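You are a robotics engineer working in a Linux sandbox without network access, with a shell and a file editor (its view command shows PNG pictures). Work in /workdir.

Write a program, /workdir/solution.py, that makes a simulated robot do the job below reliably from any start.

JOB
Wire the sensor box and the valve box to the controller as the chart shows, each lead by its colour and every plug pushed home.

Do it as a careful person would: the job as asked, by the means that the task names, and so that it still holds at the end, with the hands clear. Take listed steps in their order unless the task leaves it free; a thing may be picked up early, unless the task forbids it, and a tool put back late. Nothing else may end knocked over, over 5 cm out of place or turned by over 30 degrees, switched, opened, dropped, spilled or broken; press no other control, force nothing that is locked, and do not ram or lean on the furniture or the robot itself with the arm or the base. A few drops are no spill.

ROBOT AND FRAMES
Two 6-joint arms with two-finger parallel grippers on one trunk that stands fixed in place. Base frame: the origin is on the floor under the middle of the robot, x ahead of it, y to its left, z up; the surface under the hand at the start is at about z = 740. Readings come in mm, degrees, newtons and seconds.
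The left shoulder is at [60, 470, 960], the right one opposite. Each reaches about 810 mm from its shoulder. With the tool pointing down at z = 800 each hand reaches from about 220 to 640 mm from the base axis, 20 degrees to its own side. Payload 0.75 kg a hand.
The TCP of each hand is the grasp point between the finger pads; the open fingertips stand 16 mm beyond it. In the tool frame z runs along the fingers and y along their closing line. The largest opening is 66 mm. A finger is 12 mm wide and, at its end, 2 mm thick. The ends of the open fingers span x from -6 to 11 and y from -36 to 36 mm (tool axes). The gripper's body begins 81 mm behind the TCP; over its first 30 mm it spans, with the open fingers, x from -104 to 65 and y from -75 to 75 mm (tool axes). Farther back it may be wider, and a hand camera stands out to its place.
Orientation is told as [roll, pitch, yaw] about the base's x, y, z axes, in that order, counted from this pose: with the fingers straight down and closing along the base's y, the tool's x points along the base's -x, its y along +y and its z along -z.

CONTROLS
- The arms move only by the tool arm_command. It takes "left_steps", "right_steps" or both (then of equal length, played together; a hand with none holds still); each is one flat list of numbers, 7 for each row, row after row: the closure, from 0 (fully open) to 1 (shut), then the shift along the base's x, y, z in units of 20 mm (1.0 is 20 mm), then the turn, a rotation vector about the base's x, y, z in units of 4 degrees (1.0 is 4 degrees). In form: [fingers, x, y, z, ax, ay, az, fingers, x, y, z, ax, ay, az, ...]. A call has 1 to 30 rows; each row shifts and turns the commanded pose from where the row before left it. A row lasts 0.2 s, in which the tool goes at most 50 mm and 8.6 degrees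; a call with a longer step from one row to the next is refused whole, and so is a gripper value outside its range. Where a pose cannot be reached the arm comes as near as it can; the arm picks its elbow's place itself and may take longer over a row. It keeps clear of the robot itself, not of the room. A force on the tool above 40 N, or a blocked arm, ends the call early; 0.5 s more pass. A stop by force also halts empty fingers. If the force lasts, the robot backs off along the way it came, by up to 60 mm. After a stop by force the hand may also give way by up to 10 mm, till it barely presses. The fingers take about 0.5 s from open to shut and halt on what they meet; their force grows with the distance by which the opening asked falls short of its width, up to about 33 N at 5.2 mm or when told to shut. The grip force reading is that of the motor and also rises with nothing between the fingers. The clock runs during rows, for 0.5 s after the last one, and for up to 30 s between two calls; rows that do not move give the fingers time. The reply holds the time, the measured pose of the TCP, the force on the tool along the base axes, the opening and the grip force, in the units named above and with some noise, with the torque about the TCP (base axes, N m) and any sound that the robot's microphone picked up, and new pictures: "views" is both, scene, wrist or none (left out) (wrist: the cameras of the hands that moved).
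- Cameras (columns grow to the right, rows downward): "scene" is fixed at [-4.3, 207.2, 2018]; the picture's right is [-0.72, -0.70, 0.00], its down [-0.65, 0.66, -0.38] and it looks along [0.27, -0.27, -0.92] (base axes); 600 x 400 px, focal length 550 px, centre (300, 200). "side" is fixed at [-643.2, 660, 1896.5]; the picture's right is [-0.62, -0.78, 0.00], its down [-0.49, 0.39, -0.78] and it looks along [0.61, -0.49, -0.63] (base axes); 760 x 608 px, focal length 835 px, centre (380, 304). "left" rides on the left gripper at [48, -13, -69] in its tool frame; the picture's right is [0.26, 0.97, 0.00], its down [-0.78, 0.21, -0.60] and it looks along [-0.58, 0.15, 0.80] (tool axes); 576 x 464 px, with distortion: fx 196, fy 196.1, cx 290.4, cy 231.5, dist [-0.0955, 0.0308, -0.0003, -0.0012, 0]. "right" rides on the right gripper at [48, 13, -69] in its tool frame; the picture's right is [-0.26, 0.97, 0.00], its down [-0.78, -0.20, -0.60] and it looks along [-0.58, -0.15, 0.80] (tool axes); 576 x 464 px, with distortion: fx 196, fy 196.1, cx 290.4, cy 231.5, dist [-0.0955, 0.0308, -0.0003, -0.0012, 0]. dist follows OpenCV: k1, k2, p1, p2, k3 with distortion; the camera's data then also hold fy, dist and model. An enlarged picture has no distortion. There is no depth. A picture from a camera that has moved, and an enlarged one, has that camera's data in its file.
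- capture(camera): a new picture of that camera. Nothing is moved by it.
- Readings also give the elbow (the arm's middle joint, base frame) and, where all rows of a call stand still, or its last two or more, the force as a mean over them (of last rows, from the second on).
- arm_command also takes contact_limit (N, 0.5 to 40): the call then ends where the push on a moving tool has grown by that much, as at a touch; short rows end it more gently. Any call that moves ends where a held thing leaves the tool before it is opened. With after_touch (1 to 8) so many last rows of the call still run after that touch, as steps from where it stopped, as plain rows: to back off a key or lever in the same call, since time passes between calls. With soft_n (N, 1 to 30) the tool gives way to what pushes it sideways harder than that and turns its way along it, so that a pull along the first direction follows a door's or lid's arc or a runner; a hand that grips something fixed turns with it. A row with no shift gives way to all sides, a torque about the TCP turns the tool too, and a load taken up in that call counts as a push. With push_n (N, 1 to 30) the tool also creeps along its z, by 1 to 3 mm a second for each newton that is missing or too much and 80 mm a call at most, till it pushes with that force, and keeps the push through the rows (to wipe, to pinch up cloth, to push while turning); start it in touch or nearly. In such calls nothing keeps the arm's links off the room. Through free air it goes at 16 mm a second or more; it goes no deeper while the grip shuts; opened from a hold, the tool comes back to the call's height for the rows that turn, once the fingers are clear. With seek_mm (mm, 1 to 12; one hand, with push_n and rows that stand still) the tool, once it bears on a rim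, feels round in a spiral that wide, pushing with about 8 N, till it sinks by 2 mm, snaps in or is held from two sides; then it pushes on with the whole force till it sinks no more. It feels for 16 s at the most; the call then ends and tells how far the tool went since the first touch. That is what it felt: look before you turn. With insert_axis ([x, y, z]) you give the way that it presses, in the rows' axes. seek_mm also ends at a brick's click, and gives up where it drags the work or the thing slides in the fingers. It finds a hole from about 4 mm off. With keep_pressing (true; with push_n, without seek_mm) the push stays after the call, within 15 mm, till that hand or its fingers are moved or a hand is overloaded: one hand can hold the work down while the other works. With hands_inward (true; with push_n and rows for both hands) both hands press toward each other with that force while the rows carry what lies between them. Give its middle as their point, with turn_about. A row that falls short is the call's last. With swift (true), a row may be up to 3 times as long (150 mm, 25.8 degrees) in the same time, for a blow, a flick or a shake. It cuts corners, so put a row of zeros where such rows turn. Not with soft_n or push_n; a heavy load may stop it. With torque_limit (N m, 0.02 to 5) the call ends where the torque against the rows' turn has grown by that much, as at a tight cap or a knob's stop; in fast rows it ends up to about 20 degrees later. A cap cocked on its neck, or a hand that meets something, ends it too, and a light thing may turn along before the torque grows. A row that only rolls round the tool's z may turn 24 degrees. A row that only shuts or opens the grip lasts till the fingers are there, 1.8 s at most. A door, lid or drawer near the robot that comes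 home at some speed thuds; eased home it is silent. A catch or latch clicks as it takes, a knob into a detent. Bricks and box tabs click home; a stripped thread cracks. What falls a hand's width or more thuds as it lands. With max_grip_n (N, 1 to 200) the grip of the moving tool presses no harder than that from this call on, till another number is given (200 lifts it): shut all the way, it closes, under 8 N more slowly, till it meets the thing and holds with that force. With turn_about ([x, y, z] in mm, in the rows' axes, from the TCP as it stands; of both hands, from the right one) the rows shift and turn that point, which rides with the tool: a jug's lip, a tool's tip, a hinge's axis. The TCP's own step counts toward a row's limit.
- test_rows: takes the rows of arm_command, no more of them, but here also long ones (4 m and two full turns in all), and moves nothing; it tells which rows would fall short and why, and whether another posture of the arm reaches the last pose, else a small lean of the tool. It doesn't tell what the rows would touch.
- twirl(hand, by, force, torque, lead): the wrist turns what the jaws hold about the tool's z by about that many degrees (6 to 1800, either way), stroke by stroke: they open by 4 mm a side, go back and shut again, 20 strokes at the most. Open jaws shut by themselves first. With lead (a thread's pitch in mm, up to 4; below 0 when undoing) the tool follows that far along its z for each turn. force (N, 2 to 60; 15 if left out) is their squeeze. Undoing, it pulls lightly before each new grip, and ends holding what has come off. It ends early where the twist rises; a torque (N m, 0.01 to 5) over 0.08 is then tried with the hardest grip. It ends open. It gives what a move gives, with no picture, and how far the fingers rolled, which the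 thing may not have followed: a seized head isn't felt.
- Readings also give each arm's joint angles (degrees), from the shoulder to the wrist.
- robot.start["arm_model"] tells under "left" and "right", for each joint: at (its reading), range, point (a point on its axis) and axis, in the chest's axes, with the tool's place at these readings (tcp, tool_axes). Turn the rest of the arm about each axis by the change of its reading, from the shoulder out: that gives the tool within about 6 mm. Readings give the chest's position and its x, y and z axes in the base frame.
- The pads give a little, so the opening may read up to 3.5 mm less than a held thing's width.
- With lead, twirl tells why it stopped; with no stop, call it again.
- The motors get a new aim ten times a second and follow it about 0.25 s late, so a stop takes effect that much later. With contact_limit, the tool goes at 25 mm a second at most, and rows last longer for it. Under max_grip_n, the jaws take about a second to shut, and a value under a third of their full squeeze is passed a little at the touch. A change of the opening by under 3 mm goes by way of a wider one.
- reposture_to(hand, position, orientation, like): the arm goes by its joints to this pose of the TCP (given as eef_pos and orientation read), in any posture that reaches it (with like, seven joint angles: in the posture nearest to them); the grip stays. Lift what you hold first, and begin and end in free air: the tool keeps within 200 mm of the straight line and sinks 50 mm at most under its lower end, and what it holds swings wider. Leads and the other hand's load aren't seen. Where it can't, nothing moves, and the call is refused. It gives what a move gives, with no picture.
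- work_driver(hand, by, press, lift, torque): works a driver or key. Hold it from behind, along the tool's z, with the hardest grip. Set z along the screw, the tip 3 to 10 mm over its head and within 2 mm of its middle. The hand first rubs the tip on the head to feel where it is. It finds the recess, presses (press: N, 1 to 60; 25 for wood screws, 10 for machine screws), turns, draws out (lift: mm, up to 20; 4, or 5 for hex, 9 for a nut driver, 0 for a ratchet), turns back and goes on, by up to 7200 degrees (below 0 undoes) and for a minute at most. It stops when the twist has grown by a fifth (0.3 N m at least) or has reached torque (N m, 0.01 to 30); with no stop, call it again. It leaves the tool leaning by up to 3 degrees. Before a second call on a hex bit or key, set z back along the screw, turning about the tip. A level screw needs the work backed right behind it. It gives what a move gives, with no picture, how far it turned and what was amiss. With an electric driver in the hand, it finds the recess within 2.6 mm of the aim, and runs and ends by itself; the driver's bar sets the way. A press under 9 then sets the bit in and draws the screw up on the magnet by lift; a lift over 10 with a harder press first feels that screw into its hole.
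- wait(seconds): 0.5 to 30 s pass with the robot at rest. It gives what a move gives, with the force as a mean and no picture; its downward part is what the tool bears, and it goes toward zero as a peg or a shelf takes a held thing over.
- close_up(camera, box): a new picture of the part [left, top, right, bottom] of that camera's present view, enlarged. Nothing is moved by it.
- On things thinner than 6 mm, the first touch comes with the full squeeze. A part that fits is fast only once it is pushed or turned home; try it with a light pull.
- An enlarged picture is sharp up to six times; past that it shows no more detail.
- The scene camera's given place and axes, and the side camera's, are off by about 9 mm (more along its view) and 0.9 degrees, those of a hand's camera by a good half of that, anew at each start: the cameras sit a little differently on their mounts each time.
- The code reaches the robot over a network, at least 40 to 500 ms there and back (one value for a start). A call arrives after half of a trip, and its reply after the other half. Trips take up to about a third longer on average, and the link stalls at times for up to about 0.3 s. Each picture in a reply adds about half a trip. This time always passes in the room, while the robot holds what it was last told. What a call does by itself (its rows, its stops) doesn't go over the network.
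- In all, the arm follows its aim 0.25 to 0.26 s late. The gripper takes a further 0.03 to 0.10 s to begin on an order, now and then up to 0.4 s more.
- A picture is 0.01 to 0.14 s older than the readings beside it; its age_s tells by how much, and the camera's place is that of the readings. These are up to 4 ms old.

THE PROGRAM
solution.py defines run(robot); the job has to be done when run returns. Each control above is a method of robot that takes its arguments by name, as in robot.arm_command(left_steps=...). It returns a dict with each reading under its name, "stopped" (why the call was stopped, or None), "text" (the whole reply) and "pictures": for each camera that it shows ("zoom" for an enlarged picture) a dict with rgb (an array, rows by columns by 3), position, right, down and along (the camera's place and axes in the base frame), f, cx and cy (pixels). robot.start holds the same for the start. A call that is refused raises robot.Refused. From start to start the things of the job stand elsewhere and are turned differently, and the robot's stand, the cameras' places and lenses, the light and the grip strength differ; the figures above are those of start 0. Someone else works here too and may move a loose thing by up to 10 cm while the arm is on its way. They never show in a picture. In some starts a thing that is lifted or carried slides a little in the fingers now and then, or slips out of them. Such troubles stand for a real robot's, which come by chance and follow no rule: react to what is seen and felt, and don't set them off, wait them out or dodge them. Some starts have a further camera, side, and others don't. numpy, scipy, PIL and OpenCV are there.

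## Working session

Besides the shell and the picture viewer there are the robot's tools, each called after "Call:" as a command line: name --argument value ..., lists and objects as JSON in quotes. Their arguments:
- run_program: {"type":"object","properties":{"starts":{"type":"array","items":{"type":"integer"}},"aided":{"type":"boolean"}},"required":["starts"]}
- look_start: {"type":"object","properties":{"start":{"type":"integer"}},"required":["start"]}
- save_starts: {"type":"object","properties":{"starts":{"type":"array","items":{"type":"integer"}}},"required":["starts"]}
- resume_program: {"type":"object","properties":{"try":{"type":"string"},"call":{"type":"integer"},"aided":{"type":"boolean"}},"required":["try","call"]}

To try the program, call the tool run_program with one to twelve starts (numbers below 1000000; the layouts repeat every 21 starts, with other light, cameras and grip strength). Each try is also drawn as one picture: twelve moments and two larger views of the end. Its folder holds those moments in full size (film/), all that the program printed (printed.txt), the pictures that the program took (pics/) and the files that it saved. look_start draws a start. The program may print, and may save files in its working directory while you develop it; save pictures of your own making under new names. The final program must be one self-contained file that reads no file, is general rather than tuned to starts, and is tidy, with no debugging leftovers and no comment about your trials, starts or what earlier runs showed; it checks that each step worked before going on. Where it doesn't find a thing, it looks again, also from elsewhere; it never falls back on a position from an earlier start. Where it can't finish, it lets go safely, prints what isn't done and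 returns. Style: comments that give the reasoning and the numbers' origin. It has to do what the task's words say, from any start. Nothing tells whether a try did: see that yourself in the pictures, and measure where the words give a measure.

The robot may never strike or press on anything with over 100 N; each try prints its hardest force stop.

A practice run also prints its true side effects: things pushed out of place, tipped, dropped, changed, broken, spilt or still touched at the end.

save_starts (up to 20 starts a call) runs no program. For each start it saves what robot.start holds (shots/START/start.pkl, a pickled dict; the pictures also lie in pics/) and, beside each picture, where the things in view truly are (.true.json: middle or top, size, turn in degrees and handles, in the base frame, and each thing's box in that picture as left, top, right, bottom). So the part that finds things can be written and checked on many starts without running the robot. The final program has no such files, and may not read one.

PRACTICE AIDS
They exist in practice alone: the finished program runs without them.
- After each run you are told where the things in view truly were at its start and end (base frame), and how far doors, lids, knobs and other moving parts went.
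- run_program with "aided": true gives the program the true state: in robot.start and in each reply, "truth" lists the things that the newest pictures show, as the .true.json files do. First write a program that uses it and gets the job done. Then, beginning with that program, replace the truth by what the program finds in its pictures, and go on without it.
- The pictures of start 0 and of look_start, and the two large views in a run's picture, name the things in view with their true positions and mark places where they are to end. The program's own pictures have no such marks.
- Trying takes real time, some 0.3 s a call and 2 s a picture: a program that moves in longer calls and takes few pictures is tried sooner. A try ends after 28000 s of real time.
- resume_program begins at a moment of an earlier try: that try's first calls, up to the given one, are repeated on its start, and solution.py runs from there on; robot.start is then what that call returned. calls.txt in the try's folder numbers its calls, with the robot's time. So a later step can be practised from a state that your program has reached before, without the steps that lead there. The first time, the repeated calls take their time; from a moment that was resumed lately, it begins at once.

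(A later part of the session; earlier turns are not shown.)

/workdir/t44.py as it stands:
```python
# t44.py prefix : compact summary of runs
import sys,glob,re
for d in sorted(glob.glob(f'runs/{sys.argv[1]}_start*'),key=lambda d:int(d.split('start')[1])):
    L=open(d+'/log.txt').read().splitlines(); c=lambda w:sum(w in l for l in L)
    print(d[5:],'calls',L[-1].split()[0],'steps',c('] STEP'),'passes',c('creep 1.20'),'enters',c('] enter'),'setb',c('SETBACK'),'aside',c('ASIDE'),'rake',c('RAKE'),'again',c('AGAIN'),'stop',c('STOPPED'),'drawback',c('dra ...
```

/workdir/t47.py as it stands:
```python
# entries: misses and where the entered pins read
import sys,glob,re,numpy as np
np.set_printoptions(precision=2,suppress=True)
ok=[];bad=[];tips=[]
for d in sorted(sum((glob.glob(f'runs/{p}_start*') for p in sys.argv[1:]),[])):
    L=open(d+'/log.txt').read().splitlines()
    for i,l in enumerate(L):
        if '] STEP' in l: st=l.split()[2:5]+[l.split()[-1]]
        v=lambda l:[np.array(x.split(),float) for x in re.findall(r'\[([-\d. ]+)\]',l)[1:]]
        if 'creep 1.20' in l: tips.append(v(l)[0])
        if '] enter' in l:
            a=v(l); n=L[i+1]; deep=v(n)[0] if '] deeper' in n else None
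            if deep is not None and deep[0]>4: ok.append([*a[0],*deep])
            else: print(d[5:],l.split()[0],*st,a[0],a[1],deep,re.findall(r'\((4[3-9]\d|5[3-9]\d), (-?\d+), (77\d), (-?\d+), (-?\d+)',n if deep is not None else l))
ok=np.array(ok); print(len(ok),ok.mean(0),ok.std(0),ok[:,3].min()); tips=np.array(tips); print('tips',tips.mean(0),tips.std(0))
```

Call:
run_program --starts '[6,10,11,12,14,15,16,17,18,19,20]' --aided true

```text
start 6: the program ran to its end; ended at 543 s after 271 calls; force stops 0; side effects: none; picture: runs/019_start6/film.png
truly, at the start (base frame, mm): red lab lead middle [254.0, 416.0, 743.0]; red lab plug middle [358.0, 447.0, 746.0], turned -90.0 degrees; red lab plug middle [358.0, 386.0, 746.0], turned -90.0 degrees; yellow lab lead middle [245.0, 195.0, 743.0]; yellow lab plug middle [353.0, 197.0, 746.0], turned -105.0 degrees; yellow lab plug middle [338.0, 139.0, 746.0], turned -105.0 degrees; green lab lead middle [294.0, 42.0, 743.0]; green lab plug middle [398.0, 70.0, 746.0], turned -91.0 degrees; green lab plug middle [397.0, 10.0, 746.0], turned -91.0 degrees; blue lab lead middle [259.0, -152.0, 743.0]; blue lab plug middle [333.0, -74.0, 746.0], turned -60.0 degrees; blue lab plug middle [364.0, -126.0, 746.0], turned -60.0 degrees
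truly, at the end (base frame, mm): red lab lead middle [350.0, 321.0, 757.0]; red lab plug middle [451.0, 390.0, 776.0], turned -90.0 degrees; red lab plug middle [451.0, 252.0, 776.0], turned -90.0 degrees; yellow lab lead middle [352.0, 252.0, 759.0]; yellow lab plug middle [451.0, 340.0, 776.0], turned -90.0 degrees; yellow lab plug middle [451.0, 162.0, 776.0], turned -90.0 degrees; green lab lead middle [353.0, 28.0, 756.0]; green lab plug middle [450.0, 117.0, 776.0], turned -90.0 degrees; green lab plug middle [450.0, -60.0, 776.0], turned -90.0 degrees; blue lab lead middle [349.0, -41.0, 758.0]; blue lab plug middle [450.0, 27.0, 776.0], turned -89.0 degrees; blue lab plug middle [450.0, -110.0, 776.0], turned -89.0 degrees; orange t-shirt middle [389.0, -523.0, 764.0], its own corners (two of the hem, then the upper outer ends) [[321.0, -534.0, 741.0], [346.0, -532.0, 742.0], [422.0, -569.0, 741.0], [314.0, -414.0, 741.0]], the middle of its top edge [435.0, -474.0, 742.0], 21% lying open; pressure gauge middle [320.0, 755.0, 765.0], turned -90.0 degrees
Done: all plugs snapped home, and are seen in their sockets.

start 10: the program ran to its end; ended at 623 s after 282 calls; force stops 0; side effects: none; picture: runs/019_start10/film.png
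truly, at the start (base frame, mm): red lab lead middle [337.0, 218.0, 743.0]; red lab plug middle [434.0, 267.0, 746.0], turned -79.0 degrees; red lab plug middle [445.0, 208.0, 746.0], turned -79.0 degrees; yellow lab lead middle [294.0, 2.0, 743.0]; yellow lab plug middle [384.0, 62.0, 746.0], turned -73.0 degrees; yellow lab plug middle [402.0, 5.0, 746.0], turned -73.0 degrees; green lab lead middle [358.0, -160.0, 743.0]; green lab plug middle [439.0, -89.0, 746.0], turned -65.0 degrees; green lab plug middle [465.0, -143.0, 746.0], turned -64.0 degrees; blue lab lead middle [318.0, -281.0, 743.0]; blue lab plug middle [383.0, -192.0, 746.0], turned -49.0 degrees; blue lab plug middle [420.0, -245.0, 746.0], turned -55.0 degrees; wiring chart middle [710.0, 97.0, 873.0], turned -91.0 degrees
truly, at the end (base frame, mm): red lab lead middle [400.0, 171.0, 757.0]; red lab plug middle [500.0, 240.0, 776.0], turned -90.0 degrees; red lab plug middle [500.0, 103.0, 776.0], turned -90.0 degrees; yellow lab lead middle [402.0, 102.0, 760.0]; yellow lab plug middle [500.0, 190.0, 776.0], turned -90.0 degrees; yellow lab plug middle [500.0, 13.0, 776.0], turned -91.0 degrees; green lab lead middle [403.0, -122.0, 757.0]; green lab plug middle [500.0, -33.0, 776.0], turned -89.0 degrees; green lab plug middle [500.0, -210.0, 776.0], turned -90.0 degrees; blue lab lead middle [399.0, -191.0, 756.0]; blue lab plug middle [500.0, -123.0, 776.0], turned -90.0 degrees; blue lab plug middle [500.0, -260.0, 776.0], turned -90.0 degrees; pressure gauge middle [370.0, 605.0, 765.0], turned -90.0 degrees; orange t-shirt middle [439.0, -673.0, 764.0], its own corners (two of the hem, then the upper outer ends) [[371.0, -684.0, 741.0], [396.0, -681.0, 742.0], [472.0, -719.0, 741.0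], [364.0, -564.0, 741.0]], the middle of its top edge [485.0, -624.0, 742.0], 21% lying open; clamp bar middle [535.0, 695.0, 744.0], turned -90.0 degrees
Done: all plugs snapped home, and are seen in their sockets.

start 11: the program ran to its end; ended at 536 s after 269 calls; force stops 0; side effects: none; picture: runs/019_start11/film.png
truly, at the start (base frame, mm): red lab lead middle [300.0, 320.0, 743.0]; red lab plug middle [408.0, 330.0, 746.0], turned -101.0 degrees; red lab plug middle [396.0, 271.0, 746.0], turned -101.0 degrees; yellow lab lead middle [346.0, 33.0, 743.0]; yellow lab plug middle [437.0, 91.0, 746.0], turned -74.0 degrees; yellow lab plug middle [454.0, 33.0, 746.0], turned -74.0 degrees; green lab lead middle [362.0, -140.0, 743.0]; green lab plug middle [436.0, -62.0, 746.0], turned -56.0 degrees; green lab plug middle [469.0, -112.0, 746.0], turned -56.0 degrees; blue lab lead middle [317.0, -244.0, 743.0]; blue lab plug middle [411.0, -190.0, 746.0], turned -77.0 degrees; blue lab plug middle [425.0, -249.0, 746.0], turned -77.0 degrees
truly, at the end (base frame, mm): red lab lead middle [400.0, 222.0, 757.0]; red lab plug middle [500.0, 290.0, 776.0], turned -90.0 degrees; red lab plug middle [500.0, 153.0, 776.0], turned -90.0 degrees; yellow lab lead middle [401.0, 153.0, 760.0]; yellow lab plug middle [500.0, 240.0, 776.0], turned -90.0 degrees; yellow lab plug middle [500.0, 63.0, 776.0], turned -92.0 degrees; green lab lead middle [402.0, -70.0, 757.0]; green lab plug middle [500.0, 17.0, 776.0], turned -90.0 degrees; green lab plug middle [500.0, -160.0, 776.0], turned -90.0 degrees; blue lab lead middle [399.0, -142.0, 757.0]; blue lab plug middle [500.0, -73.0, 776.0], turned -89.0 degrees; blue lab plug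 middle [500.0, -210.0, 776.0], turned -90.0 degrees; orange t-shirt middle [439.0, -623.0, 764.0], its own corners (two of the hem, then the upper outer ends) [[371.0, -634.0, 741.0], [396.0, -631.0, 742.0], [472.0, -669.0, 741.0], [364.0, -514.0, 741.0]], the middle of its top edge [485.0, -574.0, 742.0], 21% lying open; pressure gauge middle [370.0, 655.0, 765.0], turned -90.0 degrees
Done: all plugs snapped home, and are seen in their sockets.

start 12: the program ran to its end; ended at 571 s after 273 calls; force stops 0; side effects: none; picture: runs/019_start12/film.png
truly, at the start (base frame, mm): red lab lead middle [342.0, 244.0, 743.0]; red lab plug middle [410.0, 329.0, 746.0], turned -55.0 degrees; red lab plug middle [445.0, 280.0, 746.0], turned -55.0 degrees; yellow lab lead middle [308.0, 119.0, 743.0]; yellow lab plug middle [401.0, 175.0, 746.0], turned -75.0 degrees; yellow lab plug middle [416.0, 117.0, 746.0], turned -75.0 degrees; green lab lead middle [356.0, -50.0, 743.0]; green lab plug middle [425.0, 34.0, 746.0], turned -56.0 degrees; green lab plug middle [459.0, -16.0, 746.0], turned -55.0 degrees; blue lab lead middle [339.0, -127.0, 744.0]; blue lab plug middle [441.0, -107.0, 746.0], turned -96.0 degrees; blue lab plug middle [444.0, -168.0, 746.0], turned -97.0 degrees; wiring chart middle [740.0, -61.0, 873.0], turned -90.0 degrees
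truly, at the end (base frame, mm): red lab lead middle [399.0, 222.0, 757.0]; red lab plug middle [500.0, 290.0, 776.0], turned -90.0 degrees; red lab plug middle [500.0, 153.0, 776.0], turned -91.0 degrees; yellow lab lead middle [403.0, 151.0, 756.0]; yellow lab plug middle [500.0, 240.0, 776.0], turned -90.0 degrees; yellow lab plug middle [500.0, 63.0, 776.0], turned -91.0 degrees; green lab lead middle [401.0, -72.0, 762.0]; green lab plug middle [500.0, 17.0, 776.0], turned -88.0 degrees; green lab plug middle [500.0, -160.0, 776.0], turned -90.0 degrees; blue lab lead middle [399.0, -143.0, 757.0]; blue lab plug middle [500.0, -73.0, 776.0], turned -89.0 degrees; blue lab plug middle [500.0, -210.0, 776.0], turned -90.0 degrees; pressure gauge middle [370.0, 655.0, 765.0], turned -90.0 degrees; orange t-shirt middle [439.0, -623.0, 764.0], its own corners (two of the hem, then the upper outer ends) [[371.0, -634.0, 741.0], [396.0, -631.0, 742.0], [472.0, -669.0, 741.0], [364.0, -514.0, 741.0]], the middle of its top edge [485.0, -574.0, 742.0], 21% lying open
Done: all plugs snapped home, and are seen in their sockets.

start 14: the program ran to its end; ended at 665 s after 289 calls; force stops 0; side effects: none; picture: runs/019_start14/film.png
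truly, at the start (base frame, mm): red lab lead middle [303.0, 266.0, 743.0]; red lab plug middle [406.0, 233.0, 746.0], turned -124.0 degrees; red lab plug middle [372.0, 183.0, 746.0], turned -124.0 degrees; yellow lab lead middle [357.0, -39.0, 743.0]; yellow lab plug middle [458.0, -4.0, 746.0], turned -84.0 degrees; yellow lab plug middle [465.0, -64.0, 746.0], turned -84.0 degrees; green lab lead middle [298.0, -147.0, 743.0]; green lab plug middle [391.0, -92.0, 746.0], turned -75.0 degrees; green lab plug middle [406.0, -150.0, 746.0], turned -75.0 degrees; blue lab lead middle [251.0, -284.0, 742.0]; blue lab plug middle [358.0, -263.0, 746.0], turned -95.0 degrees; blue lab plug middle [352.0, -323.0, 746.0], turned -95.0 degrees; wiring chart middle [711.0, -124.0, 873.0], turned -86.0 degrees
truly, at the end (base frame, mm): red lab lead middle [400.0, 122.0, 757.0]; red lab plug middle [500.0, 190.0, 776.0], turned -90.0 degrees; red lab plug middle [500.0, 53.0, 776.0], turned -91.0 degrees; yellow lab lead middle [400.0, 55.0, 762.0]; yellow lab plug middle [500.0, 140.0, 776.0], turned -90.0 degrees; yellow lab plug middle [500.0, -37.0, 776.0], turned -92.0 degrees; green lab lead middle [403.0, -172.0, 756.0]; green lab plug middle [500.0, -83.0, 776.0], turned -90.0 degrees; green lab plug middle [500.0, -260.0, 776.0], turned -90.0 degrees; blue lab lead middle [399.0, -241.0, 756.0]; blue lab plug middle [500.0, -173.0, 775.0], turned -90.0 degrees; blue lab plug middle [500.0, -310.0, 776.0], turned -90.0 degrees; pressure gauge middle [370.0, 555.0, 765.0], turned -90.0 degrees; orange t-shirt middle [439.0, -723.0, 764.0], its own corners (two of the hem, then the upper outer ends) [[371.0, -734.0, 741.0], [396.0, -732.0, 742.0], [472.0, -769.0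, 741.0], [364.0, -614.0, 741.0]], the middle of its top edge [485.0, -674.0, 742.0], 21% lying open; clamp bar middle [535.0, 645.0, 744.0], turned -90.0 degrees
Done: all plugs snapped home, and are seen in their sockets.

start 15: the program ran to its end; ended at 539 s after 273 calls; force stops 0; side effects: none; picture: runs/019_start15/film.png
truly, at the start (base frame, mm): red lab lead middle [360.0, 279.0, 743.0]; red lab plug middle [466.0, 261.0, 746.0], turned -116.0 degrees; red lab plug middle [440.0, 207.0, 746.0], turned -116.0 degrees; yellow lab lead middle [284.0, 129.0, 744.0]; yellow lab plug middle [389.0, 157.0, 746.0], turned -91.0 degrees; yellow lab plug middle [387.0, 97.0, 746.0], turned -91.0 degrees; green lab lead middle [271.0, 21.0, 743.0]; green lab plug middle [378.0, 20.0, 746.0], turned -109.0 degrees; green lab plug middle [363.0, -39.0, 746.0], turned -107.0 degrees; blue lab lead middle [290.0, -243.0, 743.0]; blue lab plug middle [366.0, -166.0, 746.0], turned -61.0 degrees; blue lab plug middle [395.0, -218.0, 746.0], turned -61.0 degrees; wiring chart middle [728.0, 51.0, 873.0], turned -94.0 degrees
truly, at the end (base frame, mm): red lab lead middle [400.0, 222.0, 756.0]; red lab plug middle [500.0, 290.0, 776.0], turned -90.0 degrees; red lab plug middle [500.0, 152.0, 776.0], turned -90.0 degrees; yellow lab lead middle [406.0, 134.0, 760.0]; yellow lab plug middle [500.0, 240.0, 776.0], turned -89.0 degrees; yellow lab plug middle [500.0, 63.0, 776.0], turned -90.0 degrees; green lab lead middle [414.0, -44.0, 757.0]; green lab plug middle [500.0, 18.0, 776.0], turned -91.0 degrees; green lab plug middle [500.0, -160.0, 776.0], turned -90.0 degrees; blue lab lead middle [399.0, -141.0, 757.0]; blue lab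 plug middle [500.0, -73.0, 776.0], turned -90.0 degrees; blue lab plug middle [500.0, -210.0, 776.0], turned -90.0 degrees; pressure gauge middle [370.0, 655.0, 765.0], turned -90.0 degrees; orange t-shirt middle [439.0, -623.0, 764.0], its own corners (two of the hem, then the upper outer ends) [[371.0, -634.0, 741.0], [396.0, -632.0, 742.0], [472.0, -669.0, 741.0], [364.0, -514.0, 741.0]], the middle of its top edge [485.0, -574.0, 742.0], 21% lying open
Done: all plugs snapped home, and are seen in their sockets.

start 16: the program ran to its end; ended at 578 s after 268 calls; force stops 0; side effects: none; picture: runs/019_start16/film.png
truly, at the start (base frame, mm): red lab lead middle [305.0, 137.0, 743.0]; red lab plug middle [381.0, 214.0, 746.0], turned -60.0 degrees; red lab plug middle [411.0, 163.0, 746.0], turned -61.0 degrees; yellow lab lead middle [309.0, 109.0, 745.0]; yellow lab plug middle [415.0, 113.0, 747.0], turned -103.0 degrees; yellow lab plug middle [405.0, 55.0, 746.0], turned -104.0 degrees; green lab lead middle [280.0, -109.0, 743.0]; green lab plug middle [388.0, -115.0, 746.0], turned -109.0 degrees; green lab plug middle [369.0, -171.0, 746.0], turned -109.0 degrees; blue lab lead middle [279.0, -255.0, 743.0]; blue lab plug middle [383.0, -222.0, 746.0], turned -89.0 degrees; blue lab plug middle [384.0, -282.0, 746.0], turned -88.0 degrees; wiring chart middle [714.0, -75.0, 873.0], turned -91.0 degrees
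truly, at the end (base frame, mm): red lab lead middle [349.0, 173.0, 757.0]; red lab plug middle [450.0, 240.0, 776.0], turned -90.0 degrees; red lab plug middle [450.0, 103.0, 776.0], turned -91.0 degrees; yellow lab lead middle [352.0, 101.0, 761.0]; yellow lab plug middle [451.0, 190.0, 776.0], turned -90.0 degrees; yellow lab plug middle [450.0, 13.0, 776.0], turned -91.0 degrees; green lab lead middle [353.0, -122.0, 756.0]; green lab plug middle [450.0, -33.0, 776.0], turned -90.0 degrees; green lab plug middle [450.0, -210.0, 776.0], turned -90.0 degrees; blue lab lead middle [349.0, -190.0, 756.0]; blue lab plug middle [450.0, -123.0, 776.0], turned -90.0 degrees; blue lab plug middle [450.0, -260.0, 776.0], turned -90.0 degrees; pressure gauge middle [320.0, 605.0, 765.0], turned -90.0 degrees; orange t-shirt middle [389.0, -673.0, 764.0], its own corners (two of the hem, then the upper outer ends) [[321.0, -684.0, 741.0], [346.0, -682.0, 742.0], [422.0, -719.0, 741.0], [314.0, -564.0, 741.0]], the middle of its top edge [435.0, -624.0, 742.0], 21% lying open; clamp bar middle [485.0, 695.0, 744.0], turned -90.0 degrees
Done: all plugs snapped home, and are seen in their sockets.

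start 17: the program ran to its end; ended at 545 s after 279 calls; force stops 0; side effects: none; picture: runs/019_start17/film.png
truly, at the start (base frame, mm): red lab lead middle [304.0, 332.0, 743.0]; red lab plug middle [412.0, 334.0, 746.0], turned -105.0 degrees; red lab plug middle [397.0, 276.0, 746.0], turned -105.0 degrees; yellow lab lead middle [256.0, 109.0, 743.0]; yellow lab plug middle [362.0, 127.0, 746.0], turned -97.0 degrees; yellow lab plug middle [356.0, 67.0, 746.0], turned -97.0 degrees; green lab lead middle [268.0, -71.0, 743.0]; green lab plug middle [373.0, -45.0, 746.0], turned -92.0 degrees; green lab plug middle [371.0, -105.0, 746.0], turned -92.0 degrees; blue lab lead middle [280.0, -282.0, 743.0]; blue lab plug middle [369.0, -219.0, 746.0], turned -71.0 degrees; blue lab plug middle [388.0, -276.0, 746.0], turned -71.0 degrees; wiring chart middle [670.0, 64.0, 873.0], turned -83.0 degrees
truly, at the end (base frame, mm): red lab lead middle [350.0, 222.0, 757.0]; red lab plug middle [450.0, 290.0, 776.0], turned -90.0 degrees; red lab plug middle [450.0, 153.0, 776.0], turned -90.0 degrees; yellow lab lead middle [352.0, 152.0, 760.0]; yellow lab plug middle [450.0, 240.0, 776.0], turned -90.0 degrees; yellow lab plug middle [450.0, 63.0, 776.0], turned -91.0 degrees; green lab lead middle [353.0, -72.0, 756.0]; green lab plug middle [450.0, 18.0, 776.0], turned -90.0 degrees; green lab plug middle [450.0, -160.0, 776.0], turned -90.0 degrees; blue lab lead middle [349.0, -141.0, 756.0]; blue lab plug middle [450.0, -73.0, 776.0], turned -90.0 degrees; blue lab plug middle [450.0, -210.0, 775.0], turned -90.0 degrees; orange t-shirt middle [389.0, -623.0, 764.0], its own corners (two of the hem, then the upper outer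 ends) [[321.0, -634.0, 741.0], [346.0, -631.0, 742.0], [422.0, -669.0, 741.0], [314.0, -514.0, 741.0]], the middle of its top edge [435.0, -574.0, 742.0], 21% lying open; pressure gauge middle [320.0, 655.0, 765.0], turned -90.0 degrees; clamp bar middle [485.0, 745.0, 744.0], turned -90.0 degrees
Done: all plugs snapped home, and are seen in their sockets.

start 18: the program ran to its end; ended at 831 s after 384 calls; force stops 0; side effects: none; picture: runs/019_start18/film.png
truly, at the start (base frame, mm): red lab lead middle [301.0, 292.0, 743.0]; red lab plug middle [410.0, 285.0, 746.0], turned -110.0 degrees; red lab plug middle [389.0, 229.0, 746.0], turned -110.0 degrees; yellow lab lead middle [247.0, 100.0, 743.0]; yellow lab plug middle [351.0, 68.0, 746.0], turned -124.0 degrees; yellow lab plug middle [318.0, 18.0, 746.0], turned -124.0 degrees; green lab lead middle [279.0, -136.0, 744.0]; green lab plug middle [349.0, -51.0, 746.0], turned -55.0 degrees; green lab plug middle [381.0, -102.0, 746.0], turned -58.0 degrees; blue lab lead middle [293.0, -193.0, 744.0]; blue lab plug middle [398.0, -160.0, 746.0], turned -84.0 degrees; blue lab plug middle [397.0, -217.0, 746.0], turned -89.0 degrees
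truly, at the end (base frame, mm): red lab lead middle [350.0, 172.0, 757.0]; red lab plug middle [450.0, 240.0, 776.0], turned -90.0 degrees; red lab plug middle [450.0, 103.0, 776.0], turned -91.0 degrees; yellow lab lead middle [352.0, 103.0, 759.0]; yellow lab plug middle [450.0, 190.0, 776.0], turned -90.0 degrees; yellow lab plug middle [450.0, 13.0, 775.0], turned -91.0 degrees; green lab lead middle [352.0, -119.0, 758.0]; green lab plug middle [450.0, -33.0, 776.0], turned -89.0 degrees; green lab plug middle [450.0, -210.0, 776.0], turned -90.0 degrees; blue lab lead middle [349.0, -193.0, 756.0]; blue lab plug middle [450.0, -123.0, 776.0], turned -89.0 degrees; blue lab plug middle [450.0, -260.0, 776.0], turned -90.0 degrees; pressure gauge middle [320.0, 605.0, 765.0], turned -90.0 degrees; orange t-shirt middle [389.0, -673.0, 764.0], its own corners (two of the hem, then the upper outer ends) [[321.0, -684.0, 741.0], [346.0, -681.0, 742.0], [422.0, -719.0, 741.0], [314.0, -564.0, 741.0]], the middle of its top edge [435.0, -624.0, 742.0], 21% lying open; clamp bar middle [485.0, 695.0, 744.0], turned -90.0 degrees
Done: all plugs snapped home, and are seen in their sockets.

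start 19: the program ran to its end; ended at 525 s after 270 calls; force stops 0; side effects: none; picture: runs/019_start19/film.png
truly, at the start (base frame, mm): red lab lead middle [273.0, 303.0, 743.0]; red lab plug middle [381.0, 313.0, 746.0], turned -101.0 degrees; red lab plug middle [369.0, 254.0, 746.0], turned -101.0 degrees; yellow lab lead middle [357.0, 130.0, 743.0]; yellow lab plug middle [449.0, 187.0, 746.0], turned -75.0 degrees; yellow lab plug middle [465.0, 129.0, 746.0], turned -75.0 degrees; green lab lead middle [345.0, -70.0, 743.0]; green lab plug middle [441.0, -20.0, 746.0], turned -78.0 degrees; green lab plug middle [453.0, -79.0, 746.0], turned -78.0 degrees; blue lab lead middle [336.0, -223.0, 743.0]; blue lab plug middle [441.0, -194.0, 746.0], turned -91.0 degrees; blue lab plug middle [440.0, -254.0, 746.0], turned -91.0 degrees
truly, at the end (base frame, mm): red lab lead middle [400.0, 222.0, 757.0]; red lab plug middle [500.0, 290.0, 776.0], turned -90.0 degrees; red lab plug middle [500.0, 153.0, 776.0], turned -90.0 degrees; yellow lab lead middle [403.0, 151.0, 757.0]; yellow lab plug middle [500.0, 240.0, 776.0], turned -90.0 degrees; yellow lab plug middle [500.0, 63.0, 776.0], turned -91.0 degrees; green lab lead middle [402.0, -72.0, 758.0]; green lab plug middle [500.0, 17.0, 776.0], turned -89.0 degrees; green lab plug middle [500.0, -160.0, 776.0], turned -90.0 degrees; blue lab lead middle [399.0, -142.0, 757.0]; blue lab plug middle [500.0, -73.0, 776.0], turned -89.0 degrees; blue lab plug middle [500.0, -210.0, 776.0], turned -90.0 degrees; pressure gauge middle [370.0, 655.0, 765.0], turned -90.0 degrees; orange t-shirt middle [439.0, -623.0, 764.0], its own corners (two of the hem, then the upper outer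 ends) [[371.0, -634.0, 741.0], [396.0, -631.0, 742.0], [472.0, -669.0, 741.0], [364.0, -514.0, 741.0]], the middle of its top edge [485.0, -574.0, 742.0], 21% lying open
Done: all plugs snapped home, and are seen in their sockets.

start 20: the program ran to its end; ended at 637 s after 286 calls; force stops 0; side effects: none; picture: runs/019_start20/film.png
truly, at the start (base frame, mm): red lab lead middle [294.0, 191.0, 743.0]; red lab plug middle [385.0, 249.0, 746.0], turned -74.0 degrees; red lab plug middle [402.0, 191.0, 746.0], turned -74.0 degrees; yellow lab lead middle [322.0, 77.0, 743.0]; yellow lab plug middle [417.0, 128.0, 746.0], turned -78.0 degrees; yellow lab plug middle [430.0, 70.0, 746.0], turned -78.0 degrees; green lab lead middle [270.0, 22.0, 744.0]; green lab plug middle [380.0, 29.0, 746.0], turned -99.0 degrees; green lab plug middle [365.0, -28.0, 746.0], turned -104.0 degrees; blue lab lead middle [283.0, -123.0, 743.0]; blue lab plug middle [391.0, -109.0, 746.0], turned -99.0 degrees; blue lab plug middle [381.0, -168.0, 746.0], turned -99.0 degrees; wiring chart middle [738.0, -11.0, 873.0], turned -87.0 degrees
truly, at the end (base frame, mm): red lab lead middle [400.0, 221.0, 757.0]; red lab plug middle [500.0, 290.0, 776.0], turned -90.0 degrees; red lab plug middle [500.0, 152.0, 776.0], turned -90.0 degrees; yellow lab lead middle [402.0, 152.0, 759.0]; yellow lab plug middle [500.0, 240.0, 776.0], turned -90.0 degrees; yellow lab plug middle [500.0, 63.0, 775.0], turned -91.0 degrees; green lab lead middle [402.0, -72.0, 757.0]; green lab plug middle [500.0, 17.0, 776.0], turned -90.0 degrees; green lab plug middle [500.0, -160.0, 775.0], turned -90.0 degrees; blue lab lead middle [400.0, -142.0, 757.0]; blue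 lab plug middle [500.0, -73.0, 776.0], turned -89.0 degrees; blue lab plug middle [500.0, -210.0, 776.0], turned -90.0 degrees; pressure gauge middle [370.0, 655.0, 765.0], turned -90.0 degrees; orange t-shirt middle [439.0, -623.0, 764.0], its own corners (two of the hem, then the upper outer ends) [[371.0, -634.0, 741.0], [396.0, -632.0, 742.0], [472.0, -669.0, 741.0], [364.0, -514.0, 741.0]], the middle of its top edge [485.0, -574.0, 742.0], 21% lying open
Done: all plugs snapped home, and are seen in their sockets.
```

```bash
cd /workdir; ls; wc -l src/*.py; cat build.sh; ls runs | tail -30
```

```text
__pycache__
build.sh
dev_wrap.py
devlib.py
e_job_old.py
exp1.py
exp2.py
exp3.py
exp4.py
exp5.py
exp6.py
exp7.py
exp8.py
jd.pkl
jd.py
kin0.py
lg.py
mont.py
pics
plot.py
rec.py
runs
sheet.py
shots
solution.py
src
src_012
src_all.py
start0
t1.py
t10.py
t11.py
t12.py
t13.py
t14.py
t15.py
t16.py
t17.py
t18.py
t19.py
t2.py
t20.py
t21.py
t22.py
t23.py
t24.py
t25.py
t26.py
t27.py
t28.py
t29.py
t3.py
t30.py
t31.py
t32.py
t33.py
t4.py
t40.py
t41.py
t42.py
t43.py
t44.py
t45.py
t46.py
t47.py
t48.py
t5.py
t6.py
t7.py
t8.py
t9.py
v
views.pkl
vis0.py
  223 src/a_geom.py
  414 src/b_vision.py
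  257 src/c_arm.py
  106 src/d_survey.py
  635 src/e_job.py
 1635 total
#!/bin/bash
# build.sh [experiment.py] : dev build with recorder
cd /workdir; cat src/*.py $1 dev_wrap.py > solution.py; python3 -m py_compile solution.py && echo built
013_start1
013_start7
014_start1
014_start7
015_start7
016_start1
016_start13
017_start13
017_start3
017_start7
017_start8
018_start0
018_start1
018_start10
018_start2
018_start4
018_start5
018_start6
018_start9
019_start10
019_start11
019_start12
019_start14
019_start15
019_start16
019_start17
019_start18
019_start19
019_start20
019_start6
```

```bash
cd /workdir; python3 t44.py 019 2>&1 | tail -120; python3 t47.py 019 2>&1 | tail -70
```

```text
019_start6 calls [271] steps 8 passes 8 enters 8 setb 0 aside 0 rake 0 again 0 stop 0 drawback 0 heldNone 0 put 0 snapF ['17', '17', '17', '15', '15', '15', '15', '17'] 
019_start10 calls [282] steps 8 passes 9 enters 8 setb 0 aside 0 rake 0 again 0 stop 0 drawback 0 heldNone 0 put 0 snapF ['17', '17', '17', '15', '17', '17', '17', '17'] 
019_start11 calls [269] steps 8 passes 8 enters 8 setb 0 aside 0 rake 0 again 0 stop 0 drawback 0 heldNone 0 put 0 snapF ['17', '19', '17', '17', '17', '17', '15', '17'] 
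019_start12 calls [273] steps 8 passes 9 enters 8 setb 0 aside 0 rake 0 again 0 stop 0 drawback 0 heldNone 0 put 0 snapF ['17', '12', '17', '17', '17', '17', '17', '17'] 
019_start14 calls [289] steps 8 passes 9 enters 8 setb 0 aside 0 rake 0 again 0 stop 0 drawback 1 heldNone 0 put 0 snapF ['15', '17', '17', '17', '17', '15', '17', '17'] 
019_start15 calls [273] steps 8 passes 8 enters 8 setb 0 aside 0 rake 0 again 0 stop 0 drawback 0 heldNone 0 put 0 snapF ['17', '15', '17', '17', '15', '15', '15', '17'] 
019_start16 calls [268] steps 8 passes 8 enters 8 setb 0 aside 0 rake 0 again 0 stop 0 drawback 0 heldNone 0 put 0 snapF ['17', '17', '15', '17', '15', '17', '17', '15'] 
019_start17 calls [279] steps 8 passes 9 enters 8 setb 0 aside 0 rake 0 again 0 stop 0 drawback 0 heldNone 0 put 0 snapF ['17', '17', '17', '17', '15', '17', '17', '17'] 
019_start18 calls [384] steps 14 passes 9 enters 8 setb 6 aside 5 rake 5 again 0 stop 0 drawback 0 heldNone 0 put 0 snapF ['17', '17', '17', '15', '15', '17', '17', '17'] 
019_start19 calls [270] steps 8 passes 8 enters 8 setb 0 aside 0 rake 0 again 0 stop 0 drawback 0 heldNone 0 put 0 snapF ['17', '17', '17', '17', '17', '15', '17', '17'] 
019_start20 calls [286] steps 8 passes 9 enters 9 setb 0 aside 0 rake 0 again 0 stop 0 drawback 0 heldNone 0 put 0 snapF ['17', '17', '15', '17', '17', '15', '17', '17'] 
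019_start11 [163] green 5 right 25.00 [-0.64 -1.11  0.58] [ 1.9  -0.25 -0.69] [ 3.83  0.26 -1.24] [('491', '18', '775', '0', '2')]
019_start15 [219] blue 7 right 20.00 [-1.21 -0.27  0.41] [ 1.27  0.36 -0.9 ] [ 1.72  0.61 -1.46] [('488', '-71', '776', '0', '0')]
019_start16 [109] green 5 right 25.00 [-0.37 -0.26  0.3 ] [ 1.54  0.22 -0.95] [ 3.46 -0.52 -1.55] [('440', '-33', '775', '0', '1')]
019_start17 [51] yellow 4 left 25.00 [-0.62 -0.03 -0.12] [ 1.94 -0.59  0.5 ] [ 3.98 -0.05 -0.27] [('440', '63', '775', '-1', '2')]
019_start17 [79] red 2 left 10.00 [-0.27 -0.17  1.48] [ 1.9  -0.35  0.26] [ 3.96 -0.35 -0.7 ] [('440', '153', '775', '-1', '2')]
019_start17 [225] blue 7 right 15.00 [-0.48 -0.52  0.26] [ 1.58  0.34 -0.49] [ 3.78  0.5  -0.81] [('441', '-73', '776', '1', '1')]
019_start19 [160] green 5 right 25.00 [ 0.01 -0.87  1.35] [ 1.72 -0.04 -0.15] [ 3.95  0.15 -0.8 ] [('490', '18', '776', '0', '1')]
019_start20 [166] blue 7 right 25.00 [-1.39  0.71  0.02] [-0.07 -0.26 -0.9 ] None [('488', '-71', '776', '-2', '1')]
81 [-1.36 -0.05  0.27  5.75  0.03 -0.78] [0.49 0.51 0.43 0.9  0.4  0.44] 4.02
tips [-1.29 -0.09  0.27] [0.54 0.54 0.49]
```

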